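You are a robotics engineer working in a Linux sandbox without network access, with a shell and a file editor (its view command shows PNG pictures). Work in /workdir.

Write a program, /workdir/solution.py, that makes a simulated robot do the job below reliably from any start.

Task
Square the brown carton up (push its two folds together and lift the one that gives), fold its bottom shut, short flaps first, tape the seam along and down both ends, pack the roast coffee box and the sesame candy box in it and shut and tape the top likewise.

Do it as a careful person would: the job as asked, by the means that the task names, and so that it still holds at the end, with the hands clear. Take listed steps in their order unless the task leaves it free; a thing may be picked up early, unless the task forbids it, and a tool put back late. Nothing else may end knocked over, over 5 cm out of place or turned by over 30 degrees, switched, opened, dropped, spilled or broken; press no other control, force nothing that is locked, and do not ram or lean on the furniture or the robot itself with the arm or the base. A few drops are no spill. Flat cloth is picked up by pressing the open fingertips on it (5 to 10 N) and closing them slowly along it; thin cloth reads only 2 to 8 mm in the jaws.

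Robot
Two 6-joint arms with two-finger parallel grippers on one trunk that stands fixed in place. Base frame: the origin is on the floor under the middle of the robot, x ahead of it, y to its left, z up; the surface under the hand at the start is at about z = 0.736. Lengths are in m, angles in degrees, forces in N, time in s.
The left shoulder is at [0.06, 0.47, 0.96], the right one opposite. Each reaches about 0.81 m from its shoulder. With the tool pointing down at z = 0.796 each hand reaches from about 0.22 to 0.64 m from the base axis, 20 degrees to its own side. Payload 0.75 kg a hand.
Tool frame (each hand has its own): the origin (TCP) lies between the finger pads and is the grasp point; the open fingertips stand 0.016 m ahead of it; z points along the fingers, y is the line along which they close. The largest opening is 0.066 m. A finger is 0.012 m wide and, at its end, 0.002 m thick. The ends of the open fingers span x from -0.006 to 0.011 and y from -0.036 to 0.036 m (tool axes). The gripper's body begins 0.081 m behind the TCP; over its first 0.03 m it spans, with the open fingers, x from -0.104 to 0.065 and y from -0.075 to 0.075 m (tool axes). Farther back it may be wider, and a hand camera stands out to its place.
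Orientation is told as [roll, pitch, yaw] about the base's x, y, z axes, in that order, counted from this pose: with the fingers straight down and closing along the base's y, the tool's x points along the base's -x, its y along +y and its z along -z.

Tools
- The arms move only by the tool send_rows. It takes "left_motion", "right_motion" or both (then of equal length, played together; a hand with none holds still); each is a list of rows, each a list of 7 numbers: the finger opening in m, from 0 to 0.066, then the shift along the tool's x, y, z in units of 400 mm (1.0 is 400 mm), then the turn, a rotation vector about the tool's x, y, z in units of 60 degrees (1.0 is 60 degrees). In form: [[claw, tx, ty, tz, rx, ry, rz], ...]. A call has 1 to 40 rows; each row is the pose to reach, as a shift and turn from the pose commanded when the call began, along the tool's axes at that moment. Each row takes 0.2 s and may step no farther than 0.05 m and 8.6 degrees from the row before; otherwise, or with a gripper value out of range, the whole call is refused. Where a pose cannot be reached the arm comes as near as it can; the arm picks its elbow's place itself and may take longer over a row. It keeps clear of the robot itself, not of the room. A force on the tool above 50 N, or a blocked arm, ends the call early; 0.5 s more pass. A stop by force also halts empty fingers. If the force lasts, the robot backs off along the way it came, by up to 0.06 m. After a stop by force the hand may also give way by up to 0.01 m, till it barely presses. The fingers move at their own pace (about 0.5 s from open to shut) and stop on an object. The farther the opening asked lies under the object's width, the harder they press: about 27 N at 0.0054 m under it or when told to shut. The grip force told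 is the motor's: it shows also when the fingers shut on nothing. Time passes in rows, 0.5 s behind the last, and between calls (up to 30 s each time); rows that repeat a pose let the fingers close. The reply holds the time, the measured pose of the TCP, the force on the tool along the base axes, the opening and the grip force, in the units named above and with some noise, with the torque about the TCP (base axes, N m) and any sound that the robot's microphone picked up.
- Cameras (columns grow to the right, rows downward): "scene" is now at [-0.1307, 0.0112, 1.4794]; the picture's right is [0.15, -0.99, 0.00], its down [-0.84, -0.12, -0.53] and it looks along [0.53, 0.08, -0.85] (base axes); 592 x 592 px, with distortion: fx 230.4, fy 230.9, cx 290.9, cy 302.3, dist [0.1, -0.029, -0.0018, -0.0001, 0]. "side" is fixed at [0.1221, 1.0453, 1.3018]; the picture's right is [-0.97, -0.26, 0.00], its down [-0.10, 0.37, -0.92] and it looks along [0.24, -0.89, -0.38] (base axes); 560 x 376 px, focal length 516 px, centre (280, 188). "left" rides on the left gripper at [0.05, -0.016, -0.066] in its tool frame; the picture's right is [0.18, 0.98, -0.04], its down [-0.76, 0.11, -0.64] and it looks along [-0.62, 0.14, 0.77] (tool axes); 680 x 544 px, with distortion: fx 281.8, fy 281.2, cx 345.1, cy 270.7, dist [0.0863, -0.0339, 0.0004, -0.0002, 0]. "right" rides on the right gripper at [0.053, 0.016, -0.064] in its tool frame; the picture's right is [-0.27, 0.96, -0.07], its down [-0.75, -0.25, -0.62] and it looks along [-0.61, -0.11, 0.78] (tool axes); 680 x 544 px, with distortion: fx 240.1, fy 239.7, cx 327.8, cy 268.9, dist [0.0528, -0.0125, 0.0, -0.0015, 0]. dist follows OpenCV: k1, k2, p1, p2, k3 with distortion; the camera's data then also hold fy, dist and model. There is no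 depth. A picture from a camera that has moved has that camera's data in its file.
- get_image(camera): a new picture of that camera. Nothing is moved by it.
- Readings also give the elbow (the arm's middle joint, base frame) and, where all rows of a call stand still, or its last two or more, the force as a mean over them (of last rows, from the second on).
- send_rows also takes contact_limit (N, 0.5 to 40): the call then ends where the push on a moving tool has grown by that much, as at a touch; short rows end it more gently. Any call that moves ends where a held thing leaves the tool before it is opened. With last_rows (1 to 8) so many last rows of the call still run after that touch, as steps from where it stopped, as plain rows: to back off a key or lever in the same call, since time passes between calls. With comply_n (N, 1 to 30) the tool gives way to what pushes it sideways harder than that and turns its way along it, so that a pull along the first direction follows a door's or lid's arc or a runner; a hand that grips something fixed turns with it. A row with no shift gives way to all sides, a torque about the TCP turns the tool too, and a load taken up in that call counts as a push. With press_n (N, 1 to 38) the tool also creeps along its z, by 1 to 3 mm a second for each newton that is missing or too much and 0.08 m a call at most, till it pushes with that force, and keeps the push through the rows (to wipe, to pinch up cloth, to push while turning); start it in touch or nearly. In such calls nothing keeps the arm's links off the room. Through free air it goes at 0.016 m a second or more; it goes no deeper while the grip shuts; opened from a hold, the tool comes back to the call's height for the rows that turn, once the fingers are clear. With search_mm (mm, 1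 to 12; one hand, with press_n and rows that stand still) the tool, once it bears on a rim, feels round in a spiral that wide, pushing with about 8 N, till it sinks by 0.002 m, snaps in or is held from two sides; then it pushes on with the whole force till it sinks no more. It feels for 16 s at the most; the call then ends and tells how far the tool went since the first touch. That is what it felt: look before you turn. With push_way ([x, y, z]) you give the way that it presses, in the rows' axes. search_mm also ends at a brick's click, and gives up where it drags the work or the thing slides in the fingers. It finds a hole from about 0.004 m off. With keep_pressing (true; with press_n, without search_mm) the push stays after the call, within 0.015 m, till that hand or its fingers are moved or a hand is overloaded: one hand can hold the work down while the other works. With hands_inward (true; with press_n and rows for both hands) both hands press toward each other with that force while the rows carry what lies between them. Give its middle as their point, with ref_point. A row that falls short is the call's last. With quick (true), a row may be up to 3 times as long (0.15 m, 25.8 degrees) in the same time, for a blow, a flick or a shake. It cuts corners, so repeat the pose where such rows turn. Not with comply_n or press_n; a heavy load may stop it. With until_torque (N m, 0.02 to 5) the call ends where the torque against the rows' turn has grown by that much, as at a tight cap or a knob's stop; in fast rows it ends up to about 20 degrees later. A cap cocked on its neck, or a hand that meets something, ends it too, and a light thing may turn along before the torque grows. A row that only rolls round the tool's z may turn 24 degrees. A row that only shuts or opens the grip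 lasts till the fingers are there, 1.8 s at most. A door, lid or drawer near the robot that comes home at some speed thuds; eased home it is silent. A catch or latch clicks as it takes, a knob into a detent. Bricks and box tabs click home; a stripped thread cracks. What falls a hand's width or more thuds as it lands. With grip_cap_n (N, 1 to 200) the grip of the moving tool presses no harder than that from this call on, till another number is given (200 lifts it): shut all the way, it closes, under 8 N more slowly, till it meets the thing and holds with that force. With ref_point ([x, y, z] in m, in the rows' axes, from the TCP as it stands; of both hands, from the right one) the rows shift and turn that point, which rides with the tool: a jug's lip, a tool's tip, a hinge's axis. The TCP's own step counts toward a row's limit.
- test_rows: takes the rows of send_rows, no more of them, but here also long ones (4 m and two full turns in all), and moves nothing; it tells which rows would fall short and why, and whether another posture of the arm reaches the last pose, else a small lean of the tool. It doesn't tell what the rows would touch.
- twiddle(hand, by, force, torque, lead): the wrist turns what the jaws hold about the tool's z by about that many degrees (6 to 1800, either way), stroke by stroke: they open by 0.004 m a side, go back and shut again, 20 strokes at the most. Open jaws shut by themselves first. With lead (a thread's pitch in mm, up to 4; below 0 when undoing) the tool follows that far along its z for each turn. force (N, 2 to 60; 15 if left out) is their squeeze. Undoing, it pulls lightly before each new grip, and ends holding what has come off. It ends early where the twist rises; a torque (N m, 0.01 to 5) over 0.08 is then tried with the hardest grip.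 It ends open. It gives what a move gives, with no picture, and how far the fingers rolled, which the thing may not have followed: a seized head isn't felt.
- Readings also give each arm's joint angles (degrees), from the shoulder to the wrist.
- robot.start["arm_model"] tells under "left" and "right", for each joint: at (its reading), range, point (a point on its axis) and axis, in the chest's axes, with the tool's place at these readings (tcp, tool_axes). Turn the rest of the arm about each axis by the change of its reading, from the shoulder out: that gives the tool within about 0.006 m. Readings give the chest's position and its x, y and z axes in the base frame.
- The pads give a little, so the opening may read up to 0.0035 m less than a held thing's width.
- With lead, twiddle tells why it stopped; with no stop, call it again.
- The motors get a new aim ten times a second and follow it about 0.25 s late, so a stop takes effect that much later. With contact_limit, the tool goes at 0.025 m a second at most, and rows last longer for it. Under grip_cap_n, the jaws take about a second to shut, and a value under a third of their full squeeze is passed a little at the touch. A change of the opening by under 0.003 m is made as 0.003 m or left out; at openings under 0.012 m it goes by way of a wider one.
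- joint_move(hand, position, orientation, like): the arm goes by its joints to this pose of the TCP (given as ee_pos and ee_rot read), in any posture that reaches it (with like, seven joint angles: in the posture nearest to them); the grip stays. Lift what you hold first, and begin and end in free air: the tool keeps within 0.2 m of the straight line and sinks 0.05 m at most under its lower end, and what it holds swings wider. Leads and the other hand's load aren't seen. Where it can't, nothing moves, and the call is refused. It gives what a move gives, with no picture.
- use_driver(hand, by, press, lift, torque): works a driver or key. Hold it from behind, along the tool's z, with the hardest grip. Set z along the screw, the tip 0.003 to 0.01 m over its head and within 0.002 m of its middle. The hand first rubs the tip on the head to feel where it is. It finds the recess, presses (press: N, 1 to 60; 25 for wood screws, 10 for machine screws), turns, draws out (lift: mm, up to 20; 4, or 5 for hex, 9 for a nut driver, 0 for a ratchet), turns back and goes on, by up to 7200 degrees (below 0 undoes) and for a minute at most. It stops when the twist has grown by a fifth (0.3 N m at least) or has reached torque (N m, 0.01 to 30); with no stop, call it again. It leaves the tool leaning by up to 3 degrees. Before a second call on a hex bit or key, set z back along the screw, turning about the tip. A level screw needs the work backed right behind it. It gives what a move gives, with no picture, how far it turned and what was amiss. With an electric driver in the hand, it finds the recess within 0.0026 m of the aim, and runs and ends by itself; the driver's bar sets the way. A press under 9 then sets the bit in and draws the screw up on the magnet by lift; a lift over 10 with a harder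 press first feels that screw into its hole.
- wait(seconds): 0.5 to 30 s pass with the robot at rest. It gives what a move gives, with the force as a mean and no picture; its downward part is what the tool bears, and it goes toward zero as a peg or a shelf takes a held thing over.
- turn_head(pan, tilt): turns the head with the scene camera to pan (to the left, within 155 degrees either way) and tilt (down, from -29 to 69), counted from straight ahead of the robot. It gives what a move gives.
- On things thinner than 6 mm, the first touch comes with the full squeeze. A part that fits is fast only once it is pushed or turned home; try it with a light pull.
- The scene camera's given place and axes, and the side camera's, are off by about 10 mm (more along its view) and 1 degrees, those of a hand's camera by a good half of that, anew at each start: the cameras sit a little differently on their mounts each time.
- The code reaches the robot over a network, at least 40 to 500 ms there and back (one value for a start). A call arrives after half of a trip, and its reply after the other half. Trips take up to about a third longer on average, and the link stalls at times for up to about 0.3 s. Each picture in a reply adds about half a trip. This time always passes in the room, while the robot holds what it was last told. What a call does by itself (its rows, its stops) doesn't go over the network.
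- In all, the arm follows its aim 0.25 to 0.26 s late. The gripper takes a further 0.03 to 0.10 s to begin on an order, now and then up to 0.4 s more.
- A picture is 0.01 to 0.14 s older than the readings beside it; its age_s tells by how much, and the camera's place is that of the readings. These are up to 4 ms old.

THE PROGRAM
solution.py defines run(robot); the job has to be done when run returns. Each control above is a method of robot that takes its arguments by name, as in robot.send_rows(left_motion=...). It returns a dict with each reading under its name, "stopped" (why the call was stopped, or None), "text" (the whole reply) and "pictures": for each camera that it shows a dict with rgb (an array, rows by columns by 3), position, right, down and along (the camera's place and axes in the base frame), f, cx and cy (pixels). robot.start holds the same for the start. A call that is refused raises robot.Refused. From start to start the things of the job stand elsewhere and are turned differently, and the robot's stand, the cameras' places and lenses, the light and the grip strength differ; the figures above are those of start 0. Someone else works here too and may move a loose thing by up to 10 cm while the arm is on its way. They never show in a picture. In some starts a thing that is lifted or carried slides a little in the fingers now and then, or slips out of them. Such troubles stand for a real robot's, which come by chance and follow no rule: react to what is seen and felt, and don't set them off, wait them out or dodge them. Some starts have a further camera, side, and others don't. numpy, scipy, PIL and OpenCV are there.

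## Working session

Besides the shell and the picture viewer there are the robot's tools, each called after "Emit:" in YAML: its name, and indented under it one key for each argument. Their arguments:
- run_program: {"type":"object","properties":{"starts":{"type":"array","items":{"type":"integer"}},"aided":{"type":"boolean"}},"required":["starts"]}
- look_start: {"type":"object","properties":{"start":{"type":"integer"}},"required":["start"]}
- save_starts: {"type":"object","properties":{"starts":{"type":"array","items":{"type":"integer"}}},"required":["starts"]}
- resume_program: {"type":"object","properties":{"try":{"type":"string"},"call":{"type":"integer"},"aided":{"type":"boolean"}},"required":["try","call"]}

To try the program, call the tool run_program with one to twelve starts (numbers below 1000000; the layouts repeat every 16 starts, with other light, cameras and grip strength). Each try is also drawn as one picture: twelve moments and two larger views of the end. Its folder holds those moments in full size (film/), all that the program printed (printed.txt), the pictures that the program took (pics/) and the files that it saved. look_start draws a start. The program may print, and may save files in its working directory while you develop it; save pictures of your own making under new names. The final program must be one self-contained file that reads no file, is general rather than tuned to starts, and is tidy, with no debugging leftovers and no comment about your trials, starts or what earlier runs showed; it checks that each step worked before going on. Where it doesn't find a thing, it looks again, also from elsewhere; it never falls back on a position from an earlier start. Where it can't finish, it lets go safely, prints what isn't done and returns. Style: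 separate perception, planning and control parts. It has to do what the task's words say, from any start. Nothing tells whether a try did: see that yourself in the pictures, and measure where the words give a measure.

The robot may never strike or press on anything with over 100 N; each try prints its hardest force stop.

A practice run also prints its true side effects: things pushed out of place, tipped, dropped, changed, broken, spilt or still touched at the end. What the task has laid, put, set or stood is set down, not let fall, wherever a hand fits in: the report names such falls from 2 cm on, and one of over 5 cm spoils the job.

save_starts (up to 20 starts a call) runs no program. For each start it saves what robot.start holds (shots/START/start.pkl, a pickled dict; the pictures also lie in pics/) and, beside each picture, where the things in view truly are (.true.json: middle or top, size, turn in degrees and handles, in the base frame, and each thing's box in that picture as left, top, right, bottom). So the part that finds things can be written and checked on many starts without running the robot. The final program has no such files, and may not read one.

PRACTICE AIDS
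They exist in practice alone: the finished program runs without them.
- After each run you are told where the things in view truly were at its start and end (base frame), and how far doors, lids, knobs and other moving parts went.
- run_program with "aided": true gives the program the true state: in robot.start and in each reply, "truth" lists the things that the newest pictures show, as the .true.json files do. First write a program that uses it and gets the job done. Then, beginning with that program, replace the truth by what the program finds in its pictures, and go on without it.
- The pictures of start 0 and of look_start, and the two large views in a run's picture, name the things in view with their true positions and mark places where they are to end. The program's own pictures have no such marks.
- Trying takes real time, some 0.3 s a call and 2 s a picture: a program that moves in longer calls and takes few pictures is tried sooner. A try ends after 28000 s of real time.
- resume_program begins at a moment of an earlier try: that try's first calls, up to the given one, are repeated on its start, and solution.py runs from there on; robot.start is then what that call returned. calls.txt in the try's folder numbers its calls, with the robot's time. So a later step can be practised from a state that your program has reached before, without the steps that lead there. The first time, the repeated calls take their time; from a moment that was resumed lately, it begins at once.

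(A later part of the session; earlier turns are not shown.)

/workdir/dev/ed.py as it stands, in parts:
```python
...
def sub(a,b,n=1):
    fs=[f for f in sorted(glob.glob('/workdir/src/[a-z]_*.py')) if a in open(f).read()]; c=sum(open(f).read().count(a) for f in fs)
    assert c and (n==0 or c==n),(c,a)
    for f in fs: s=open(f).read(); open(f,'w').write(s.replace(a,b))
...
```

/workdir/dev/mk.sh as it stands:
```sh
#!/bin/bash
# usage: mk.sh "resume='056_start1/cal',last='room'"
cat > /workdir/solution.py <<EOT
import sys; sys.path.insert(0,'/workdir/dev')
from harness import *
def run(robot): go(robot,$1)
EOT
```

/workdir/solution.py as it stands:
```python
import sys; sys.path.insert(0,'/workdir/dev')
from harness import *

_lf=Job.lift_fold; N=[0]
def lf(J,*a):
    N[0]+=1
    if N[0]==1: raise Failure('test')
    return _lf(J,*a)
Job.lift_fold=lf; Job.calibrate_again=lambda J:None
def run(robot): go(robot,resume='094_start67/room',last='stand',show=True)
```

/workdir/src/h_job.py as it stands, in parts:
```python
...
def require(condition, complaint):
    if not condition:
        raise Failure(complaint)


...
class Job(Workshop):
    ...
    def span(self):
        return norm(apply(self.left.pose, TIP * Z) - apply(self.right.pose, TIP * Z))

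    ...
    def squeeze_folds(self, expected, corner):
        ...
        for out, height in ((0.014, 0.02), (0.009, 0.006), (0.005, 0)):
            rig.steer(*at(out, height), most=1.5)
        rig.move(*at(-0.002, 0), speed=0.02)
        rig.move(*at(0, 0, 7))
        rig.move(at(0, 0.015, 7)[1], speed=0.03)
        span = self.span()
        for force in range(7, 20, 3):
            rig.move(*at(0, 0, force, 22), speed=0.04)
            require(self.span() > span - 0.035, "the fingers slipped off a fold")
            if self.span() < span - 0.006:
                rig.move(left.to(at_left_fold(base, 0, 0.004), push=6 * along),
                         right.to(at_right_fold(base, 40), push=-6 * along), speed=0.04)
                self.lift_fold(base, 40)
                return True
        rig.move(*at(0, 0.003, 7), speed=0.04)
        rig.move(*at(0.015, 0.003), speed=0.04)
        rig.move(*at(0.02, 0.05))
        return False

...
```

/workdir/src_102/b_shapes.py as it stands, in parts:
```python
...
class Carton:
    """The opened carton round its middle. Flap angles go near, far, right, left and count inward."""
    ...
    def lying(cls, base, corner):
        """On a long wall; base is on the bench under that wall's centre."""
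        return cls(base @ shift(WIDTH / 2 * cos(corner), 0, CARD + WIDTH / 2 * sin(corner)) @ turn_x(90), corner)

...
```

Emit:
resume_program:
  try: "094_start67"
  call: 109
  aided: true

```text
start 67: the program ran to its end; ended at 329 s after 115 calls; force stops 0; side effects: none; picture: runs/108_start67/film.png
truly, at the start (base frame, m): brown carton middle [0.497, 0.006, 0.736], turned -99.0 degrees; roast coffee box middle [0.394, 0.18, 0.766], turned 160.0 degrees; brown carton inside top [0.453, 0.013, 0.813], turned -99.0 degrees; sesame candy box middle [0.571, 0.158, 0.755], turned 174.0 degrees; brown carton back bottom flap middle [0.386, -0.128, 0.745], turned to 0.0 degrees (shut 90.0, open 0.0); brown carton back wall middle [0.473, -0.142, 0.745], turned to 178.0 degrees (shut 90.0, open 0.0); brown carton front bottom flap middle [0.41, 0.02, 0.736], turned to 0.0 degrees (shut 90.0, open 0.0); brown carton left bottom flap middle [0.419, 0.054, 0.742], turned to 0.0 degrees (shut 90.0, open 0.0); brown carton left wall middle [0.503, 0.041, 0.742], turned to 2.0 degrees (shut 90.0, open 0.0); brown carton back top flap middle [0.561, -0.156, 0.745], turned to 0.0 degrees (shut 90.0, open 0.0); brown carton front top flap middle [0.585, -0.008, 0.736], turned to 0.0 degrees (shut 90.0, open 0.0); brown carton left top flap middle [0.587, 0.027, 0.742], turned to 0.0 degrees (shut 90.0, open 0.0)
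truly, at the end (base frame, m): brown carton middle [0.393, 0.034, 0.736], turned -101.0 degrees; roast coffee box middle [0.499, 0.532, 0.766], turned -171.0 degrees; brown carton inside top [0.349, 0.043, 0.813], turned -101.0 degrees; sesame candy box middle [0.375, 0.4, 0.755], turned 168.0 degrees; brown carton left wall middle [0.4, 0.07, 0.754], turned to 10.5 degrees (shut 90.0, open 0.0); brown carton right wall middle [0.359, -0.147, 0.75], turned to 10.5 degrees (shut 90.0, open 0.0); brown carton left top flap middle [0.484, 0.054, 0.753], turned to 0.1 degrees (shut 90.0, open 0.0); brown carton right top flap middle [0.442, -0.163, 0.75], turned to 0.2 degrees (shut 90.0, open 0.0); brown carton left bottom flap middle [0.317, 0.086, 0.753], turned to 0.1 degrees (shut 90.0, open 0.0); brown carton back wall middle [0.365, -0.111, 0.767], turned to 169.5 degrees (shut 90.0, open 0.0); brown carton right bottom flap middle [0.275, -0.131, 0.75], turned to -0.1 degrees (shut 90.0, open 0.0); brown carton back top flap middle [0.453, -0.127, 0.767], turned to 0.0 degrees (shut 90.0, open 0.0); brown carton front top flap middle [0.481, 0.017, 0.736], turned to 0.5 degrees (shut 90.0, open 0.0); brown carton back bottom flap middle [0.278, -0.094, 0.767], turned to 0.1 degrees (shut 90.0, open 0.0); brown carton front bottom flap middle [0.306, 0.051, 0.736], turned to 0.5 degrees (shut 90.0, open 0.0); red tape gun middle [0.549, -0.414, 0.763], turned -26.0 degrees
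truly, parts that move: brown carton back bottom flap turns from 90 (shut) to 0 (open) degrees: 0 at the start, 0 to 0.1 on the way, 0.1 at the end; brown carton back wall turns from 90 (shut) to 0 (open) degrees: 178 at the start, 138.6 to 178 on the way, 169.5 at the end; brown carton front bottom flap turns from 90 (shut) to 0 (open) degrees: 0 at the start, 0 to 0.5 on the way, 0.5 at the end; brown carton left bottom flap turns from 90 (shut) to 0 (open) degrees: 0 at the start, 0 to 0.1 on the way, 0.1 at the end; brown carton left wall turns from 90 (shut) to 0 (open) degrees: 2 at the start, 2 to 41.4 on the way, 10.5 at the end; brown carton back top flap turns from 90 (shut) to 0 (open) degrees: 0 at the start, 0 to 0 on the way, 0 at the end; brown carton front top flap turns from 90 (shut) to 0 (open) degrees: 0 at the start, 0 to 0.5 on the way, 0.5 at the end; brown carton left top flap turns from 90 (shut) to 0 (open) degrees: 0 at the start, 0 to 0.1 on the way, 0.1 at the end
resumed dq [np.float64(0.0), np.float64(0.0)]
111 see_flat [lay_out:331] [0.503 0.012 0.728] -98.8 sup [0.99, 0.98] 0.2s
115 see_flat [slide_flat:310<lay_out:333] [0.503 0.012 0.728] -98.9 sup [1.0, 0.93] 0.2s
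132 see_flat [lay_out:331] [0.41  0.039 0.728] -99.9 sup [0.91, 0.88] 0.2s
136 see_flat [lay_out:331<open_up:394] [0.41  0.039 0.728] -99.8 sup [0.92, 0.87] 0.2s
138 see_flat [see_folds:339<open_up:395] [0.41  0.039 0.728] -99.9 sup [0.91, 0.87] 0.2s
144 see_flat [see_folds:339<squeeze_folds:349<open_up:398] [0.41  0.04  0.728] -100.0 err [ 0 -1  0] -0.2 sup [0.82, 0.51] 0.4s
153 Trying again, because test
161 see_flat [lay_out:331<open_up:394] [0.424 0.069 0.728] -99.1 err [10 -3  0] 1.7 sup [0.69, 0.67] 0.2s
165 see_flat [slide_flat:310<lay_out:333<open_up:394] [0.424 0.069 0.728] -99.1 err [10 -3  0] 1.8 sup [0.66, 0.54] 0.2s
182 see_flat [lay_out:331<open_up:394] [0.414 0.036 0.728] -99.7 err [15 -4  0] 1.1 sup [0.62, 0.56] 0.2s
184 see_flat [see_folds:339<open_up:395] [0.415 0.036 0.728] -99.8 err [16 -4  0] 1.1 sup [0.62, 0.56] 0.2s
190 see_flat [see_folds:339<squeeze_folds:349<open_up:398] FAILED (the carton is not to be seen) guess  sup [0.43, 0.26, 0.13, 0.17] 0.7s
190 Trying again, because the carton is not to be seen
STOP 195 swing:132<park:152<let_go:909 left hand out of reach, approached as far as the arm can: row 14 (row 14: the arm can't take that pose from this posture; short by 0.017 m and 3.0 degrees)
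200 see_flat [lay_out:331<open_up:394] [0.415 0.036 0.728] -99.9 err [16 -4  0] 0.9 sup [0.61, 0.58] 0.2s
202 see_flat [see_folds:339<open_up:395] [0.415 0.036 0.728] -99.9 err [16 -4  0] 1.0 sup [0.62, 0.6] 0.2s
208 see_flat [see_folds:339<squeeze_folds:349<open_up:398] FAILED (the carton is not to be seen) guess  sup [0.44, 0.27, 0.19, 0.22] 0.8s
208 Trying again, because the carton is not to be seen
216 see_flat [lay_out:331<open_up:394] [0.413 0.036 0.728] -99.4 err [14 -4  0] 1.4 sup [0.64, 0.6] 0.2s
218 see_flat [see_folds:339<open_up:395] [0.414 0.036 0.728] -99.6 err [15 -4  0] 1.3 sup [0.65, 0.58] 0.2s
224 see_flat [see_folds:339<squeeze_folds:349<open_up:398] FAILED (the carton is not to be seen) guess  sup [0.44, 0.27, 0.14, 0.19] 0.7s
FAIL open Failure('the carton is not to be seen') 224 [915, 398, 349, 339, 83, 80]
```

```bash
cd /workdir/dev && python3 - <<'E'
from ed import *
sub('''            require(self.span() > span - 0.035, "the fingers slipped off a fold")
            if self.span() < span - 0.006:
''','''            if self.span() < span - 0.006:
                self.carton = Carton.lying(base, corner + 5)
                require(self.span() > span - 0.035, "the fingers slipped off a fold")
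''')
E
cd ..; sed -i 's/show=True/show=False/' solution.py
```

```text
(no output)
```

Emit:
resume_program:
  try: "094_start67"
  call: 109
  aided: true

```text
start 67: the program ran to its end; ended at 300 s after 91 calls; force stops 0; side effects: none; picture: runs/109_start67/film.png
truly, at the start (base frame, m): brown carton middle [0.497, 0.006, 0.736], turned -99.0 degrees; roast coffee box middle [0.394, 0.18, 0.766], turned 160.0 degrees; brown carton inside top [0.453, 0.013, 0.813], turned -99.0 degrees; sesame candy box middle [0.571, 0.158, 0.755], turned 174.0 degrees; brown carton back bottom flap middle [0.386, -0.128, 0.745], turned to 0.0 degrees (shut 90.0, open 0.0); brown carton back wall middle [0.473, -0.142, 0.745], turned to 178.0 degrees (shut 90.0, open 0.0); brown carton front bottom flap middle [0.41, 0.02, 0.736], turned to 0.0 degrees (shut 90.0, open 0.0); brown carton left bottom flap middle [0.419, 0.054, 0.742], turned to 0.0 degrees (shut 90.0, open 0.0); brown carton left wall middle [0.503, 0.041, 0.742], turned to 2.0 degrees (shut 90.0, open 0.0); brown carton back top flap middle [0.561, -0.156, 0.745], turned to 0.0 degrees (shut 90.0, open 0.0); brown carton front top flap middle [0.585, -0.008, 0.736], turned to 0.0 degrees (shut 90.0, open 0.0); brown carton left top flap middle [0.587, 0.027, 0.742], turned to 0.0 degrees (shut 90.0, open 0.0)
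truly, at the end (base frame, m): brown carton middle [0.318, -0.052, 0.861], turned -33.0 degrees; roast coffee box middle [0.499, 0.532, 0.766], turned -171.0 degrees; brown carton inside top [0.359, 0.012, 0.905], turned -33.0 degrees; sesame candy box middle [0.375, 0.4, 0.755], turned 168.0 degrees; brown carton left bottom flap middle [0.294, 0.042, 0.946], turned to -1.0 degrees (shut 90.0, open 0.0); brown carton front bottom flap middle [0.318, -0.052, 0.95], turned to 0.0 degrees (shut 90.0, open 0.0); brown carton left wall middle [0.294, 0.041, 0.861], turned to 56.7 degrees (shut 90.0, open 0.0); brown carton back bottom flap middle [0.457, 0.012, 0.95], turned to 0.0 degrees (shut 90.0, open 0.0); brown carton back wall middle [0.457, 0.012, 0.861], turned to 123.3 degrees (shut 90.0, open 0.0); brown carton right bottom flap middle [0.48, -0.081, 0.946], turned to -0.2 degrees (shut 90.0, open 0.0); brown carton left top flap middle [0.294, 0.041, 0.776], turned to 0.0 degrees (shut 90.0, open 0.0); brown carton right wall middle [0.481, -0.081, 0.861], turned to 56.7 degrees (shut 90.0, open 0.0); brown carton front top flap middle [0.318, -0.052, 0.772], turned to 0.2 degrees (shut 90.0, open 0.0); brown carton back top flap middle [0.457, 0.012, 0.772], turned to 0.1 degrees (shut 90.0, open 0.0); brown carton right top flap middle [0.48, -0.081, 0.776], turned to 0.1 degrees (shut 90.0, open 0.0); red tape gun middle [0.549, -0.414, 0.763], turned -26.0 degrees
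truly, parts that move: brown carton back bottom flap turns from 90 (shut) to 0 (open) degrees: 0 at the start, 0 to 0 on the way, 0 at the end; brown carton back wall turns from 90 (shut) to 0 (open) degrees: 178 at the start, 86.2 to 178 on the way, 123.3 at the end; brown carton front bottom flap turns from 90 (shut) to 0 (open) degrees: 0 at the start, 0 to 0 on the way, 0 at the end; brown carton left bottom flap turns from 90 (shut) to 0 (open) degrees: 0 at the start, -5.2 to 1.1 on the way, -1 at the end; brown carton left wall turns from 90 (shut) to 0 (open) degrees: 2 at the start, 2 to 93.8 on the way, 56.7 at the end; brown carton back top flap turns from 90 (shut) to 0 (open) degrees: 0 at the start, 0 to 0.1 on the way, 0.1 at the end; brown carton front top flap turns from 90 (shut) to 0 (open) degrees: 0 at the start, 0 to 0.2 on the way, 0.2 at the end; brown carton left top flap turns from 90 (shut) to 0 (open) degrees: 0 at the start, 0 to 0 on the way, 0 at the end
resumed dq [np.float64(0.0), np.float64(0.0)]
154 Trying again, because test
reached stand 200 299.7
```

```bash
cd /workdir && dev/mk.sh "last=None" && cp -r src src_110 && awk 'length>120' src/*.py; df -h /workdir | tail -1
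```

```text
/dev/vda        252G   16G   67G  19% /
```

Emit:
run_program:
  starts: [76,80,82,86,87,88,89,90,91,92,93,94]
  aided: true

```text
start 76: the program ran to its end; ended at 1226 s after 727 calls; force stops 0; side effects: none; picture: runs/110_start76/film.png
truly, at the start (base frame, m): roast coffee box middle [0.406, 0.014, 0.776], turned 104.0 degrees; brown carton inside top [0.577, -0.158, 0.824], turned 177.0 degrees; sesame candy box middle [0.517, 0.035, 0.766], turned 172.0 degrees; brown carton right wall middle [0.39, -0.194, 0.75], turned to 2.0 degrees (shut 90.0, open 0.0); brown carton back wall middle [0.425, -0.196, 0.756], turned to 178.0 degrees (shut 90.0, open 0.0); brown carton right bottom flap middle [0.394, -0.109, 0.75], turned to -0.0 degrees (shut 90.0, open 0.0); brown carton right top flap middle [0.386, -0.279, 0.75], turned to -0.0 degrees (shut 90.0, open 0.0); brown carton back bottom flap middle [0.429, -0.107, 0.756], turned to 0.0 degrees (shut 90.0, open 0.0); brown carton back top flap middle [0.421, -0.285, 0.756], turned to 0.0 degrees (shut 90.0, open 0.0); brown carton front bottom flap middle [0.579, -0.114, 0.747], turned to 0.0 degrees (shut 90.0, open 0.0); brown carton front top flap middle [0.571, -0.291, 0.747], turned to 0.0 degrees (shut 90.0, open 0.0)
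truly, at the end (base frame, m): brown carton middle [0.347, -0.135, 0.798], turned 154.0 degrees; roast coffee box middle [0.327, -0.037, 0.783], turned 63.0 degrees; brown carton inside top [0.381, -0.066, 0.753], turned 154.0 degrees; sesame candy box middle [0.395, -0.069, 0.771], turned 64.0 degrees; red tape gun middle [0.461, -0.613, 0.774], turned -34.0 degrees; yellow lantern pane middle [0.485, 0.833, 0.806], turned -89.0 degrees
truly, parts that move: brown carton right wall turns from 90 (shut) to 0 (open) degrees: 2 at the start, 2 to 135 on the way, 88.6 at the end; brown carton back wall turns from 90 (shut) to 0 (open) degrees: 178 at the start, 45 to 178 on the way, 91.4 at the end; brown carton right bottom flap turns from 90 (shut) to 0 (open) degrees: -0 at the start, -1 to 105.7 on the way, 89.7 at the end; brown carton right top flap turns from 90 (shut) to 0 (open) degrees: -0 at the start, -0 to 103.5 on the way, 90 at the end; brown carton back bottom flap turns from 90 (shut) to 0 (open) degrees: 0 at the start, -25.6 to 90.8 on the way, 90 at the end; brown carton back top flap turns from 90 (shut) to 0 (open) degrees: 0 at the start, -26.3 to 90.6 on the way, 90.3 at the end; brown carton front bottom flap turns from 90 (shut) to 0 (open) degrees: 0 at the start, -82.5 to 90.3 on the way, 90 at the end; brown carton front top flap turns from 90 (shut) to 0 (open) degrees: 0 at the start, -82.6 to 90.3 on the way, 90.3 at the end
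reached park 727 1225.9

start 80: the program ran to its end; ended at 1336 s after 709 calls; force stops 0; side effects: none; picture: runs/110_start80/film.png
truly, at the start (base frame, m): roast coffee box middle [0.576, 0.08, 0.768], turned -14.0 degrees; brown carton inside top [0.383, -0.102, 0.815], turned -113.0 degrees; sesame candy box middle [0.372, 0.085, 0.758], turned -22.0 degrees; brown carton back wall middle [0.366, -0.258, 0.747], turned to 178.0 degrees (shut 90.0, open 0.0); brown carton back bottom flap middle [0.284, -0.224, 0.747], turned to 0.0 degrees (shut 90.0, open 0.0); brown carton right bottom flap middle [0.274, -0.258, 0.741], turned to -0.0 degrees (shut 90.0, open 0.0); brown carton back top flap middle [0.448, -0.292, 0.747], turned to 0.0 degrees (shut 90.0, open 0.0); brown carton front bottom flap middle [0.342, -0.085, 0.738], turned to 0.0 degrees (shut 90.0, open 0.0); brown carton left wall middle [0.437, -0.087, 0.744], turned to 2.0 degrees (shut 90.0, open 0.0); brown carton left bottom flap middle [0.359, -0.054, 0.744], turned to 0.0 degrees (shut 90.0, open 0.0); brown carton front top flap middle [0.506, -0.153, 0.738], turned to 0.0 degrees (shut 90.0, open 0.0); brown carton left top flap middle [0.516, -0.119, 0.744], turned to 0.0 degrees (shut 90.0, open 0.0); yellow lantern pane middle [0.601, 0.911, 0.791], turned -97.0 degrees; red tape gun middle [0.417, -0.532, 0.765], turned -29.0 degrees; carton leaflet middle [0.728, -0.26, 0.869], turned -95.0 degrees; red lantern pane middle [0.653, 0.905, 0.791], turned -97.0 degrees
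truly, at the end (base frame, m): brown carton middle [0.365, -0.134, 0.789], turned 154.0 degrees; roast coffee box middle [0.337, -0.037, 0.776], turned -110.0 degrees; brown carton inside top [0.399, -0.065, 0.744], turned 154.0 degrees; sesame candy box middle [0.421, -0.073, 0.764], turned -114.0 degrees; red tape gun middle [0.42, -0.536, 0.765], turned -29.0 degrees
truly, parts that move: brown carton back wall turns from 90 (shut) to 0 (open) degrees: 178 at the start, 45 to 178 on the way, 92.4 at the end; brown carton back bottom flap turns from 90 (shut) to 0 (open) degrees: 0 at the start, -24.7 to 90.5 on the way, 90 at the end; brown carton right bottom flap turns from 90 (shut) to 0 (open) degrees: -0 at the start, -0.5 to 104.6 on the way, 89.7 at the end; brown carton back top flap turns from 90 (shut) to 0 (open) degrees: 0 at the start, -25.7 to 90.6 on the way, 90.3 at the end; brown carton front bottom flap turns from 90 (shut) to 0 (open) degrees: 0 at the start, -82.9 to 90.3 on the way, 90 at the end; brown carton left wall turns from 90 (shut) to 0 (open) degrees: 2 at the start, 2 to 135 on the way, 87.6 at the end; brown carton left bottom flap turns from 90 (shut) to 0 (open) degrees: 0 at the start, -5 to 104.1 on the way, 89.7 at the end; brown carton front top flap turns from 90 (shut) to 0 (open) degrees: 0 at the start, -83 to 90.3 on the way, 90.3 at the end
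STOP 80 swing:132<travel:139<put_box:271 stopped in row 6 (left hand): the held thing left the tool; the commanded pose is now the measured one
81 Trying again, because stopped in row 6 (left hand): the held thing left the tool; the comm
reached park 709 1336.1

start 82: the program ran to its end; ended at 1116 s after 705 calls; force stops 0; side effects: none; picture: runs/110_start82/film.png
truly, at the start (base frame, m): roast coffee box middle [0.629, 0.127, 0.765], turned -66.0 degrees; brown carton inside top [0.343, -0.144, 0.811], turned -87.0 degrees; sesame candy box middle [0.382, 0.055, 0.754], turned 151.0 degrees; brown carton left wall middle [0.386, -0.106, 0.741], turned to 2.0 degrees (shut 90.0, open 0.0); brown carton back wall middle [0.397, -0.291, 0.743], turned to 178.0 degrees (shut 90.0, open 0.0); brown carton front bottom flap middle [0.299, -0.147, 0.734], turned to 0.0 degrees (shut 90.0, open 0.0); brown carton left bottom flap middle [0.301, -0.111, 0.741], turned to 0.0 degrees (shut 90.0, open 0.0); brown carton back bottom flap middle [0.308, -0.296, 0.743], turned to 0.0 degrees (shut 90.0, open 0.0); brown carton front top flap middle [0.477, -0.136, 0.734], turned to 0.0 degrees (shut 90.0, open 0.0); brown carton left top flap middle [0.471, -0.101, 0.741], turned to 0.0 degrees (shut 90.0, open 0.0); brown carton back top flap middle [0.485, -0.286, 0.743], turned to 0.0 degrees (shut 90.0, open 0.0); yellow lantern pane middle [0.506, 0.893, 0.788], turned -89.0 degrees; red lantern pane middle [0.559, 0.894, 0.788], turned -89.0 degrees; green lantern pane middle [0.609, 0.894, 0.788], turned -89.0 degrees; red lantern pane middle [0.502, 0.986, 0.788], turned -89.0 degrees; red tape gun middle [0.512, -0.475, 0.761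], turned 14.0 degrees
truly, at the end (base frame, m): brown carton middle [0.354, -0.136, 0.785], turned 153.0 degrees; roast coffee box middle [0.347, -0.037, 0.772], turned -116.0 degrees; brown carton inside top [0.388, -0.067, 0.74], turned 153.0 degrees; sesame candy box middle [0.43, -0.082, 0.761], turned 63.0 degrees; red tape gun middle [0.52, -0.474, 0.761], turned 13.0 degrees
truly, parts that move: brown carton left wall turns from 90 (shut) to 0 (open) degrees: 2 at the start, 2 to 135 on the way, 87.6 at the end; brown carton back wall turns from 90 (shut) to 0 (open) degrees: 178 at the start, 45 to 178 on the way, 92.4 at the end; brown carton front bottom flap turns from 90 (shut) to 0 (open) degrees: 0 at the start, -82.9 to 90.3 on the way, 90 at the end; brown carton left bottom flap turns from 90 (shut) to 0 (open) degrees: 0 at the start, -5 to 102.8 on the way, 89.7 at the end; brown carton back bottom flap turns from 90 (shut) to 0 (open) degrees: 0 at the start, -22.5 to 90.6 on the way, 90 at the end; brown carton front top flap turns from 90 (shut) to 0 (open) degrees: 0 at the start, -82.7 to 90.3 on the way, 90.3 at the end; brown carton left top flap turns from 90 (shut) to 0 (open) degrees: 0 at the start, -0.5 to 102.8 on the way, 90 at the end; brown carton back top flap turns from 90 (shut) to 0 (open) degrees: 0 at the start, -26.7 to 90.5 on the way, 90.3 at the end
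reached park 705 1116.2

start 86: the program ran to its end; ended at 1275 s after 682 calls; force stops 0; side effects: none; picture: runs/110_start86/film.png
truly, at the start (base frame, m): brown carton middle [0.5, -0.165, 0.733], turned -107.0 degrees; roast coffee box middle [0.357, 0.103, 0.76], turned 47.0 degrees; brown carton inside top [0.457, -0.152, 0.81], turned -107.0 degrees; sesame candy box middle [0.501, 0.174, 0.751], turned -91.0 degrees; brown carton back bottom flap middle [0.371, -0.282, 0.742], turned to 0.0 degrees (shut 90.0, open 0.0); brown carton back wall middle [0.456, -0.308, 0.742], turned to 178.0 degrees (shut 90.0, open 0.0); brown carton right bottom flap middle [0.364, -0.317, 0.735], turned to -0.0 degrees (shut 90.0, open 0.0); brown carton front bottom flap middle [0.415, -0.139, 0.733], turned to 0.0 degrees (shut 90.0, open 0.0); brown carton left bottom flap middle [0.429, -0.107, 0.739], turned to 0.0 degrees (shut 90.0, open 0.0); brown carton back top flap middle [0.541, -0.335, 0.742], turned to 0.0 degrees (shut 90.0, open 0.0); brown carton left wall middle [0.51, -0.132, 0.739], turned to 2.0 degrees (shut 90.0, open 0.0); yellow lantern pane middle [0.437, 0.927, 0.791], turned -85.0 degrees; brown carton front top flap middle [0.585, -0.191, 0.733], turned to 0.0 degrees (shut 90.0, open 0.0); brown carton left top flap middle [0.591, -0.157, 0.739], turned to 0.0 degrees (shut 90.0, open 0.0); red lantern pane middle [0.494, 0.931, 0.791], turned -85.0 degrees; green lantern pane middle [0.547, 0.936, 0.791], turned -85.0 degrees
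truly, at the end (base frame, m): brown carton middle [0.353, -0.132, 0.784], turned 155.0 degrees; roast coffee box middle [0.331, -0.032, 0.767], turned 65.0 degrees; sesame candy box middle [0.4, -0.069, 0.756], turned -115.0 degrees; red tape gun middle [0.524, -0.55, 0.76], turned 6.0 degrees
truly, parts that move: brown carton back bottom flap turns from 90 (shut) to 0 (open) degrees: 0 at the start, -25.9 to 90.6 on the way, 90 at the end; brown carton back wall turns from 90 (shut) to 0 (open) degrees: 178 at the start, 45 to 178 on the way, 90.8 at the end; brown carton right bottom flap turns from 90 (shut) to 0 (open) degrees: -0 at the start, -1.2 to 103.9 on the way, 89.7 at the end; brown carton front bottom flap turns from 90 (shut) to 0 (open) degrees: 0 at the start, -83.2 to 90.3 on the way, 90 at the end; brown carton left bottom flap turns from 90 (shut) to 0 (open) degrees: 0 at the start, -5 to 101.8 on the way, 89.7 at the end; brown carton back top flap turns from 90 (shut) to 0 (open) degrees: 0 at the start, -27 to 90.7 on the way, 90.3 at the end; brown carton left wall turns from 90 (shut) to 0 (open) degrees: 2 at the start, 2 to 135 on the way, 89.2 at the end; brown carton front top flap turns from 90 (shut) to 0 (open) degrees: 0 at the start, -83.3 to 90.3 on the way, 90.3 at the end
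reached park 682 1274.9

start 87: the program ran to its end; ended at 1221 s after 774 calls; force stops 0; side effects: none; picture: runs/110_start87/film.png
truly, at the start (base frame, m): roast coffee box middle [0.41, 0.041, 0.774], turned -62.0 degrees; brown carton inside top [0.361, -0.193, 0.821], turned -79.0 degrees; sesame candy box middle [0.589, -0.058, 0.764], turned -98.0 degrees; brown carton back bottom flap middle [0.346, -0.348, 0.753], turned to 0.0 degrees (shut 90.0, open 0.0); brown carton right bottom flap middle [0.356, -0.382, 0.747], turned to -0.0 degrees (shut 90.0, open 0.0); brown carton back wall middle [0.433, -0.332, 0.753], turned to 178.0 degrees (shut 90.0, open 0.0); brown carton right wall middle [0.44, -0.366, 0.747], turned to 2.0 degrees (shut 90.0, open 0.0); brown carton back top flap middle [0.52, -0.315, 0.753], turned to 0.0 degrees (shut 90.0, open 0.0); brown carton right top flap middle [0.523, -0.35, 0.747], turned to -0.0 degrees (shut 90.0, open 0.0); yellow lantern pane middle [0.533, 0.854, 0.799], turned -91.0 degrees; brown carton front bottom flap middle [0.318, -0.201, 0.744], turned to 0.0 degrees (shut 90.0, open 0.0); red lantern pane middle [0.587, 0.853, 0.799], turned -91.0 degrees; red tape gun middle [0.482, -0.599, 0.771], turned -38.0 degrees; brown carton left bottom flap middle [0.315, -0.166, 0.751], turned to 0.0 degrees (shut 90.0, open 0.0); brown carton left wall middle [0.398, -0.15, 0.751], turned to 2.0 degrees (shut 90.0, open 0.0); brown carton front top flap middle [0.492, -0.168, 0.744], turned to 0.0 degrees (shut 90.0, open 0.0)
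truly, at the end (base frame, m): brown carton middle [0.363, -0.145, 0.795], turned 153.0 degrees; roast coffee box middle [0.339, -0.045, 0.782], turned -116.0 degrees; brown carton inside top [0.398, -0.077, 0.75], turned 153.0 degrees; sesame candy box middle [0.412, -0.083, 0.769], turned -116.0 degrees; red tape gun middle [0.486, -0.6, 0.771], turned -38.0 degrees
truly, parts that move: brown carton back bottom flap turns from 90 (shut) to 0 (open) degrees: 0 at the start, -24 to 90.7 on the way, 90 at the end; brown carton right bottom flap turns from 90 (shut) to 0 (open) degrees: -0 at the start, -0.7 to 106.5 on the way, 89.7 at the end; brown carton back wall turns from 90 (shut) to 0 (open) degrees: 178 at the start, 45 to 178 on the way, 91.7 at the end; brown carton right wall turns from 90 (shut) to 0 (open) degrees: 2 at the start, 2 to 135 on the way, 88.3 at the end; brown carton back top flap turns from 90 (shut) to 0 (open) degrees: 0 at the start, -25.8 to 90.6 on the way, 90.3 at the end; brown carton right top flap turns from 90 (shut) to 0 (open) degrees: -0 at the start, -0.1 to 103.1 on the way, 90 at the end; brown carton front bottom flap turns from 90 (shut) to 0 (open) degrees: 0 at the start, -83.4 to 90.3 on the way, 90 at the end; brown carton left bottom flap turns from 90 (shut) to 0 (open) degrees: 0 at the start, -5.1 to 98.1 on the way, 89.7 at the end
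STOP 525 take_box:251<pack:856 stopped in row 3 (left hand): the held thing left the tool; the commanded pose is now the measured one
526 Trying again, because stopped in row 3 (left hand): the held thing left the tool; the comm
STOP 682 swing:132<travel:139<bring_gun:653 stopped in row 8 (right hand): the held thing left the tool; the commanded pose is now the measured one
683 Trying again, because stopped in row 8 (right hand): the held thing left the tool; the com
reached park 774 1221.1

start 88: the program ran to its end; ended at 1245 s after 712 calls; force stops 0; side effects: none; picture: runs/110_start88/film.png
truly, at the start (base frame, m): brown carton middle [0.355, -0.161, 0.733], turned -106.0 degrees; roast coffee box middle [0.484, 0.013, 0.759], turned -1.0 degrees; brown carton inside top [0.312, -0.149, 0.809], turned -106.0 degrees; sesame candy box middle [0.359, 0.098, 0.75], turned 5.0 degrees; brown carton back wall middle [0.313, -0.305, 0.742], turned to 178.0 degrees (shut 90.0, open 0.0); brown carton back top flap middle [0.399, -0.329, 0.742], turned to 0.0 degrees (shut 90.0, open 0.0); brown carton front top flap middle [0.44, -0.185, 0.733], turned to 0.0 degrees (shut 90.0, open 0.0); brown carton left wall middle [0.364, -0.127, 0.739], turned to 2.0 degrees (shut 90.0, open 0.0); brown carton left top flap middle [0.446, -0.15, 0.739], turned to 0.0 degrees (shut 90.0, open 0.0); brown carton left bottom flap middle [0.283, -0.104, 0.739], turned to 0.0 degrees (shut 90.0, open 0.0); brown carton back bottom flap middle [0.228, -0.281, 0.742], turned to 0.0 degrees (shut 90.0, open 0.0); brown carton front bottom flap middle [0.269, -0.136, 0.733], turned to 0.0 degrees (shut 90.0, open 0.0); carton leaflet middle [0.701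, -0.285, 0.864], turned -92.0 degrees; red tape gun middle [0.355, -0.547, 0.76], turned 5.0 degrees
truly, at the end (base frame, m): brown carton middle [0.355, -0.134, 0.783], turned 155.0 degrees; roast coffee box middle [0.33, -0.038, 0.766], turned -115.0 degrees; brown carton inside top [0.387, -0.064, 0.739], turned 155.0 degrees; sesame candy box middle [0.411, -0.069, 0.756], turned -114.0 degrees; red tape gun middle [0.353, -0.537, 0.76], turned 5.0 degrees
truly, parts that move: brown carton back wall turns from 90 (shut) to 0 (open) degrees: 178 at the start, 45 to 178 on the way, 90.8 at the end; brown carton back top flap turns from 90 (shut) to 0 (open) degrees: 0 at the start, -26.8 to 90.7 on the way, 90.3 at the end; brown carton front top flap turns from 90 (shut) to 0 (open) degrees: 0 at the start, -83.3 to 90.3 on the way, 90.3 at the end; brown carton left wall turns from 90 (shut) to 0 (open) degrees: 2 at the start, 2 to 135 on the way, 89.2 at the end; brown carton left top flap turns from 90 (shut) to 0 (open) degrees: 0 at the start, 0 to 106.4 on the way, 90 at the end; brown carton left bottom flap turns from 90 (shut) to 0 (open) degrees: 0 at the start, -5 to 102.3 on the way, 89.7 at the end; brown carton back bottom flap turns from 90 (shut) to 0 (open) degrees: 0 at the start, -24.4 to 90.8 on the way, 90 at the end; brown carton front bottom flap turns from 90 (shut) to 0 (open) degrees: 0 at the start, -83.5 to 90.3 on the way, 90 at the end
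reached park 712 1245.2

start 89: the program ran to its end; ended at 1223 s after 714 calls; force stops 0; side effects: none; picture: runs/110_start89/film.png
truly, at the start (base frame, m): brown carton middle [0.375, -0.104, 0.739], turned -29.0 degrees; roast coffee box middle [0.578, 0.057, 0.766], turned 120.0 degrees; brown carton inside top [0.353, -0.143, 0.816], turned -29.0 degrees; sesame candy box middle [0.268, 0.178, 0.757], turned -150.0 degrees; yellow lantern pane middle [0.364, 0.954, 0.797], turned -88.0 degrees; red lantern pane middle [0.419, 0.957, 0.797], turned -88.0 degrees; brown carton left bottom flap middle [0.303, -0.161, 0.746], turned to 0.0 degrees (shut 90.0, open 0.0); brown carton left wall middle [0.344, -0.087, 0.746], turned to 2.0 degrees (shut 90.0, open 0.0); green lantern pane middle [0.475, 0.959, 0.797], turned -88.0 degrees; brown carton front bottom flap middle [0.332, -0.182, 0.739], turned to 0.0 degrees (shut 90.0, open 0.0); brown carton left top flap middle [0.385, -0.012, 0.746], turned to 0.0 degrees (shut 90.0, open 0.0); brown carton front top flap middle [0.418, -0.026, 0.739], turned to 0.0 degrees (shut 90.0, open 0.0); pine pane holder middle [0.419, 1.005, 0.75], turned -88.0 degrees; brown carton back bottom flap middle [0.463, -0.254, 0.749], turned to 0.0 degrees (shut 90.0, open 0.0); green lantern pane middle [0.416, 1.054, 0.797], turned -88.0 degrees; brown carton back wall middle [0.506, -0.176, 0.749], turned to 178.0 degrees (shut 90.0, open 0.0)
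truly, at the end (base frame, m): brown carton middle [0.358, -0.137, 0.79], turned 154.0 degrees; roast coffee box middle [0.333, -0.037, 0.773], turned 65.0 degrees; brown carton inside top [0.392, -0.068, 0.745], turned 154.0 degrees; sesame candy box middle [0.405, -0.069, 0.762], turned -116.0 degrees; red tape gun middle [0.467, -0.516, 0.767], turned 52.0 degrees
truly, parts that move: brown carton left bottom flap turns from 90 (shut) to 0 (open) degrees: 0 at the start, -5.1 to 103.3 on the way, 89.7 at the end; brown carton left wall turns from 90 (shut) to 0 (open) degrees: 2 at the start, 2 to 135 on the way, 87.5 at the end; brown carton front bottom flap turns from 90 (shut) to 0 (open) degrees: 0 at the start, -82.6 to 90.3 on the way, 90 at the end; brown carton left top flap turns from 90 (shut) to 0 (open) degrees: 0 at the start, 0 to 102.2 on the way, 90 at the end; brown carton front top flap turns from 90 (shut) to 0 (open) degrees: 0 at the start, -82.9 to 90.3 on the way, 90.2 at the end; brown carton back bottom flap turns from 90 (shut) to 0 (open) degrees: 0 at the start, -23.9 to 90.6 on the way, 90 at the end; brown carton back wall turns from 90 (shut) to 0 (open) degrees: 178 at the start, 45 to 178 on the way, 92.5 at the end; brown carton right bottom flap turns from 90 (shut) to 0 (open) degrees: -0 at the start, -0.6 to 103.3 on the way, 89.7 at the end
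STOP 399 swing:132<travel:139<return_gun:671 stopped in row 35 (right hand): the held thing left the tool; the commanded pose is now the measured one
400 Trying again, because stopped in row 35 (right hand): the held thing left the tool; the co
reached park 714 1223.0

start 90: the program ran to its end; ended at 1161 s after 628 calls; force stops 0; side effects: none; picture: runs/110_start90/film.png
truly, at the start (base frame, m): brown carton middle [0.313, 0.001, 0.746], turned -93.0 degrees; roast coffee box middle [0.466, 0.203, 0.773], turned -127.0 degrees; brown carton inside top [0.269, 0.003, 0.823], turned -93.0 degrees; sesame candy box middle [0.344, 0.19, 0.764], turned -109.0 degrees; brown carton back wall middle [0.306, -0.149, 0.756], turned to 178.0 degrees (shut 90.0, open 0.0); brown carton back top flap middle [0.395, -0.153, 0.756], turned to 0.0 degrees (shut 90.0, open 0.0); brown carton front top flap middle [0.402, -0.004, 0.746], turned to 0.0 degrees (shut 90.0, open 0.0); brown carton left wall middle [0.315, 0.036, 0.753], turned to 2.0 degrees (shut 90.0, open 0.0); brown carton left top flap middle [0.4, 0.032, 0.753], turned to 0.0 degrees (shut 90.0, open 0.0); brown carton back bottom flap middle [0.217, -0.145, 0.756], turned to 0.0 degrees (shut 90.0, open 0.0); brown carton front bottom flap middle [0.225, 0.005, 0.746], turned to 0.0 degrees (shut 90.0, open 0.0); brown carton left bottom flap middle [0.23, 0.04, 0.753], turned to 0.0 degrees (shut 90.0, open 0.0); carton leaflet middle [0.656, -0.028, 0.877], turned -97.0 degrees
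truly, at the end (base frame, m): brown carton middle [0.357, -0.13, 0.797], turned 155.0 degrees; roast coffee box middle [0.335, -0.032, 0.781], turned 65.0 degrees; brown carton inside top [0.39, -0.06, 0.752], turned 155.0 degrees; sesame candy box middle [0.408, -0.061, 0.769], turned -115.0 degrees; red tape gun middle [0.502, -0.463, 0.774], turned -35.0 degrees
truly, parts that move: brown carton back wall turns from 90 (shut) to 0 (open) degrees: 178 at the start, 45 to 178 on the way, 90.5 at the end; brown carton back top flap turns from 90 (shut) to 0 (open) degrees: 0 at the start, -25.7 to 90.7 on the way, 90.3 at the end; brown carton front top flap turns from 90 (shut) to 0 (open) degrees: 0 at the start, -82.4 to 90.3 on the way, 90.2 at the end; brown carton left wall turns from 90 (shut) to 0 (open) degrees: 2 at the start, 2 to 135 on the way, 89.5 at the end; brown carton left top flap turns from 90 (shut) to 0 (open) degrees: 0 at the start, 0 to 106 on the way, 90 at the end; brown carton back bottom flap turns from 90 (shut) to 0 (open) degrees: 0 at the start, -23.2 to 90.8 on the way, 90 at the end; brown carton front bottom flap turns from 90 (shut) to 0 (open) degrees: 0 at the start, -83 to 90.3 on the way, 90 at the end; brown carton left bottom flap turns from 90 (shut) to 0 (open) degrees: 0 at the start, -5 to 101.3 on the way, 89.7 at the end
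reached park 628 1161.1

start 91: the program ran to its end; ended at 1161 s after 715 calls; force stops 0; side effects: none; picture: runs/110_start91/film.png
truly, at the start (base frame, m): brown carton middle [0.49, -0.175, 0.734], turned -79.0 degrees; roast coffee box middle [0.435, 0.082, 0.763], turned 145.0 degrees; brown carton inside top [0.446, -0.183, 0.81], turned -79.0 degrees; sesame candy box middle [0.325, 0.111, 0.752], turned 56.0 degrees; brown carton back bottom flap middle [0.43, -0.338, 0.743], turned to 0.0 degrees (shut 90.0, open 0.0); brown carton right bottom flap middle [0.44, -0.372, 0.736], turned to -0.0 degrees (shut 90.0, open 0.0); brown carton back wall middle [0.517, -0.322, 0.743], turned to 178.0 degrees (shut 90.0, open 0.0); brown carton front bottom flap middle [0.403, -0.191, 0.734], turned to 0.0 degrees (shut 90.0, open 0.0); brown carton left bottom flap middle [0.4, -0.156, 0.74], turned to 0.0 degrees (shut 90.0, open 0.0); brown carton back top flap middle [0.605, -0.306, 0.743], turned to 0.0 degrees (shut 90.0, open 0.0); brown carton left wall middle [0.483, -0.14, 0.74], turned to 2.0 degrees (shut 90.0, open 0.0); red tape gun middle [0.512, -0.513, 0.761], turned -25.0 degrees; brown carton front top flap middle [0.577, -0.158, 0.734], turned to 0.0 degrees (shut 90.0, open 0.0); brown carton left top flap middle [0.567, -0.124, 0.74], turned to 0.0 degrees (shut 90.0, open 0.0); carton leaflet middle [0.811, -0.205, 0.864], turned -87.0 degrees
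truly, at the end (base frame, m): brown carton middle [0.366, -0.134, 0.784], turned 154.0 degrees; roast coffee box middle [0.335, -0.041, 0.77], turned 66.0 degrees; brown carton inside top [0.399, -0.064, 0.74], turned 154.0 degrees; sesame candy box middle [0.41, -0.067, 0.758], turned 65.0 degrees; red tape gun middle [0.514, -0.524, 0.761], turned -26.0 degrees
truly, parts that move: brown carton back bottom flap turns from 90 (shut) to 0 (open) degrees: 0 at the start, -25.6 to 90.6 on the way, 90 at the end; brown carton right bottom flap turns from 90 (shut) to 0 (open) degrees: -0 at the start, -0.8 to 106.8 on the way, 89.7 at the end; brown carton back wall turns from 90 (shut) to 0 (open) degrees: 178 at the start, 45 to 178 on the way, 92.6 at the end; brown carton front bottom flap turns from 90 (shut) to 0 (open) degrees: 0 at the start, -82.6 to 90.3 on the way, 90 at the end; brown carton left bottom flap turns from 90 (shut) to 0 (open) degrees: 0 at the start, -4.9 to 102 on the way, 89.7 at the end; brown carton back top flap turns from 90 (shut) to 0 (open) degrees: 0 at the start, -26.1 to 90.5 on the way, 90.3 at the end; brown carton left wall turns from 90 (shut) to 0 (open) degrees: 2 at the start, 2 to 135 on the way, 87.4 at the end; brown carton front top flap turns from 90 (shut) to 0 (open) degrees: 0 at the start, -83.4 to 90.3 on the way, 90.3 at the end
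373 Trying again, because the tape does not take
reached park 715 1161.0

start 92: the program ran to its end; ended at 1151 s after 725 calls; force stops 0; side effects: none; picture: runs/110_start92/film.png
truly, at the start (base frame, m): roast coffee box middle [0.406, 0.014, 0.776], turned 104.0 degrees; brown carton inside top [0.577, -0.158, 0.824], turned 177.0 degrees; sesame candy box middle [0.517, 0.035, 0.766], turned 172.0 degrees; yellow lantern pane middle [0.485, 0.833, 0.806], turned -89.0 degrees; red lantern pane middle [0.542, 0.834, 0.806], turned -89.0 degrees; green lantern pane middle [0.596, 0.835, 0.806], turned -89.0 degrees; brown carton right top flap middle [0.386, -0.279, 0.75], turned to -0.0 degrees (shut 90.0, open 0.0); red lantern pane middle [0.48, 0.933, 0.806], turned -89.0 degrees; brown carton back top flap middle [0.421, -0.284, 0.756], turned to 0.0 degrees (shut 90.0, open 0.0); brown carton right wall middle [0.39, -0.194, 0.75], turned to 2.0 degrees (shut 90.0, open 0.0); brown carton back wall middle [0.425, -0.196, 0.756], turned to 178.0 degrees (shut 90.0, open 0.0); pine pane holder middle [0.54, 0.884, 0.758], turned -89.0 degrees; green lantern pane middle [0.537, 0.934, 0.806], turned -89.0 degrees; brown carton right bottom flap middle [0.394, -0.109, 0.75], turned to -0.0 degrees (shut 90.0, open 0.0); brown carton back bottom flap middle [0.429, -0.107, 0.756], turned to 0.0 degrees (shut 90.0, open 0.0); yellow lantern pane middle [0.595, 0.935, 0.806], turned -89.0 degrees
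truly, at the end (base frame, m): brown carton middle [0.345, -0.137, 0.798], turned 154.0 degrees; roast coffee box middle [0.322, -0.034, 0.783], turned 65.0 degrees; brown carton inside top [0.379, -0.068, 0.753], turned 154.0 degrees; sesame candy box middle [0.389, -0.075, 0.771], turned 65.0 degrees; red tape gun middle [0.466, -0.608, 0.774], turned -33.0 degrees; yellow lantern pane middle [0.485, 0.833, 0.806], turned -89.0 degrees
truly, parts that move: brown carton right top flap turns from 90 (shut) to 0 (open) degrees: -0 at the start, -0 to 104.4 on the way, 90 at the end; brown carton back top flap turns from 90 (shut) to 0 (open) degrees: 0 at the start, -26.3 to 90.7 on the way, 90.3 at the end; brown carton right wall turns from 90 (shut) to 0 (open) degrees: 2 at the start, 2 to 135 on the way, 88.7 at the end; brown carton back wall turns from 90 (shut) to 0 (open) degrees: 178 at the start, 45 to 178 on the way, 91.3 at the end; brown carton right bottom flap turns from 90 (shut) to 0 (open) degrees: -0 at the start, -1.1 to 106.3 on the way, 89.7 at the end; brown carton back bottom flap turns from 90 (shut) to 0 (open) degrees: 0 at the start, -25.9 to 90.8 on the way, 90 at the end; brown carton front top flap turns from 90 (shut) to 0 (open) degrees: 0 at the start, -83.3 to 90.3 on the way, 90.3 at the end; brown carton left top flap turns from 90 (shut) to 0 (open) degrees: 0 at the start, 0 to 105.3 on the way, 90 at the end
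reached park 725 1151.2

start 93: the program ran to its end; ended at 1110 s after 670 calls; force stops 0; side effects: none; picture: runs/110_start93/film.png
truly, at the start (base frame, m): brown carton middle [0.439, 0.001, 0.751], turned -82.0 degrees; roast coffee box middle [0.279, 0.153, 0.779], turned -69.0 degrees; brown carton inside top [0.394, -0.005, 0.828], turned -82.0 degrees; sesame candy box middle [0.445, 0.181, 0.769], turned 12.0 degrees; brown carton front bottom flap middle [0.351, -0.011, 0.751], turned to 0.0 degrees (shut 90.0, open 0.0); brown carton left bottom flap middle [0.35, 0.024, 0.758], turned to 0.0 degrees (shut 90.0, open 0.0); brown carton back bottom flap middle [0.371, -0.16, 0.76], turned to 0.0 degrees (shut 90.0, open 0.0); brown carton left wall middle [0.434, 0.036, 0.758], turned to 2.0 degrees (shut 90.0, open 0.0); brown carton back wall middle [0.459, -0.148, 0.76], turned to 178.0 degrees (shut 90.0, open 0.0); brown carton left top flap middle [0.518, 0.047, 0.758], turned to 0.0 degrees (shut 90.0, open 0.0); brown carton front top flap middle [0.527, 0.013, 0.751], turned to 0.0 degrees (shut 90.0, open 0.0); brown carton back top flap middle [0.547, -0.135, 0.76], turned to 0.0 degrees (shut 90.0, open 0.0); carton leaflet middle [0.727, -0.175, 0.882], turned -90.0 degrees; red tape gun middle [0.445, -0.438, 0.779], turned 41.0 degrees
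truly, at the end (base frame, m): brown carton middle [0.36, -0.141, 0.802], turned 153.0 degrees; roast coffee box middle [0.337, -0.043, 0.786], turned -117.0 degrees; brown carton inside top [0.395, -0.073, 0.757], turned 153.0 degrees; sesame candy box middle [0.408, -0.078, 0.775], turned -117.0 degrees; red tape gun middle [0.454, -0.444, 0.779], turned 34.0 degrees
truly, parts that move: brown carton front bottom flap turns from 90 (shut) to 0 (open) degrees: 0 at the start, -81.7 to 90.3 on the way, 90 at the end; brown carton left bottom flap turns from 90 (shut) to 0 (open) degrees: 0 at the start, -5.2 to 102.9 on the way, 89.7 at the end; brown carton back bottom flap turns from 90 (shut) to 0 (open) degrees: 0 at the start, -21.8 to 90.5 on the way, 90 at the end; brown carton left wall turns from 90 (shut) to 0 (open) degrees: 2 at the start, 2 to 135 on the way, 87.4 at the end; brown carton back wall turns from 90 (shut) to 0 (open) degrees: 178 at the start, 45 to 178 on the way, 92.6 at the end; brown carton left top flap turns from 90 (shut) to 0 (open) degrees: 0 at the start, 0 to 102.2 on the way, 90 at the end; brown carton front top flap turns from 90 (shut) to 0 (open) degrees: 0 at the start, -81.3 to 90.3 on the way, 90.3 at the end; brown carton back top flap turns from 90 (shut) to 0 (open) degrees: 0 at the start, -23.1 to 90.5 on the way, 90.3 at the end
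STOP 573 swing:132<travel:139<bring_gun:653 stopped in row 4 (right hand): the held thing left the tool; the commanded pose is now the measured one
574 Trying again, because stopped in row 4 (right hand): the held thing left the tool; the com
reached park 670 1110.1

start 94: the program ran to its end; ended at 1123 s after 683 calls; force stops 0; side effects: none; picture: runs/110_start94/film.png
truly, at the start (base frame, m): brown carton middle [0.327, -0.134, 0.738], turned -95.0 degrees; roast coffee box middle [0.301, 0.06, 0.766], turned -4.0 degrees; brown carton inside top [0.282, -0.13, 0.814], turned -95.0 degrees; sesame candy box middle [0.468, -0.005, 0.756], turned -4.0 degrees; brown carton left wall middle [0.33, -0.099, 0.744], turned to 2.0 degrees (shut 90.0, open 0.0); brown carton left top flap middle [0.415, -0.106, 0.744], turned to 0.0 degrees (shut 90.0, open 0.0); brown carton left bottom flap middle [0.245, -0.091, 0.744], turned to 0.0 degrees (shut 90.0, open 0.0); brown carton back top flap middle [0.402, -0.291, 0.747], turned to 0.0 degrees (shut 90.0, open 0.0); brown carton front top flap middle [0.415, -0.141, 0.738], turned to 0.0 degrees (shut 90.0, open 0.0); brown carton front bottom flap middle [0.238, -0.126, 0.738], turned to 0.0 degrees (shut 90.0, open 0.0); red tape gun middle [0.432, -0.59, 0.765], turned -2.0 degrees; brown carton back wall middle [0.314, -0.283, 0.747], turned to 178.0 degrees (shut 90.0, open 0.0); brown carton back bottom flap middle [0.225, -0.275, 0.747], turned to 0.0 degrees (shut 90.0, open 0.0)
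truly, at the end (base frame, m): brown carton middle [0.369, -0.151, 0.788], turned 152.0 degrees; roast coffee box middle [0.35, -0.049, 0.773], turned -116.0 degrees; brown carton inside top [0.405, -0.083, 0.744], turned 152.0 degrees; sesame candy box middle [0.424, -0.091, 0.762], turned -117.0 degrees; red tape gun middle [0.425, -0.595, 0.765], turned -4.0 degrees; yellow lantern pane middle [0.443, 0.827, 0.796], turned -90.0 degrees
truly, parts that move: brown carton left wall turns from 90 (shut) to 0 (open) degrees: 2 at the start, 2 to 135 on the way, 87.5 at the end; brown carton left top flap turns from 90 (shut) to 0 (open) degrees: 0 at the start, -0.4 to 101.2 on the way, 90 at the end; brown carton left bottom flap turns from 90 (shut) to 0 (open) degrees: 0 at the start, -5.1 to 105.5 on the way, 89.7 at the end; brown carton back top flap turns from 90 (shut) to 0 (open) degrees: 0 at the start, -25.1 to 90.5 on the way, 90.3 at the end; brown carton front top flap turns from 90 (shut) to 0 (open) degrees: 0 at the start, -82.9 to 90.3 on the way, 90.2 at the end; brown carton front bottom flap turns from 90 (shut) to 0 (open) degrees: 0 at the start, -82.8 to 90.3 on the way, 90 at the end; brown carton back wall turns from 90 (shut) to 0 (open) degrees: 178 at the start, 45 to 178 on the way, 92.5 at the end; brown carton back bottom flap turns from 90 (shut) to 0 (open) degrees: 0 at the start, -24.6 to 90.5 on the way, 90 at the end
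reached park 683 1122.8
```

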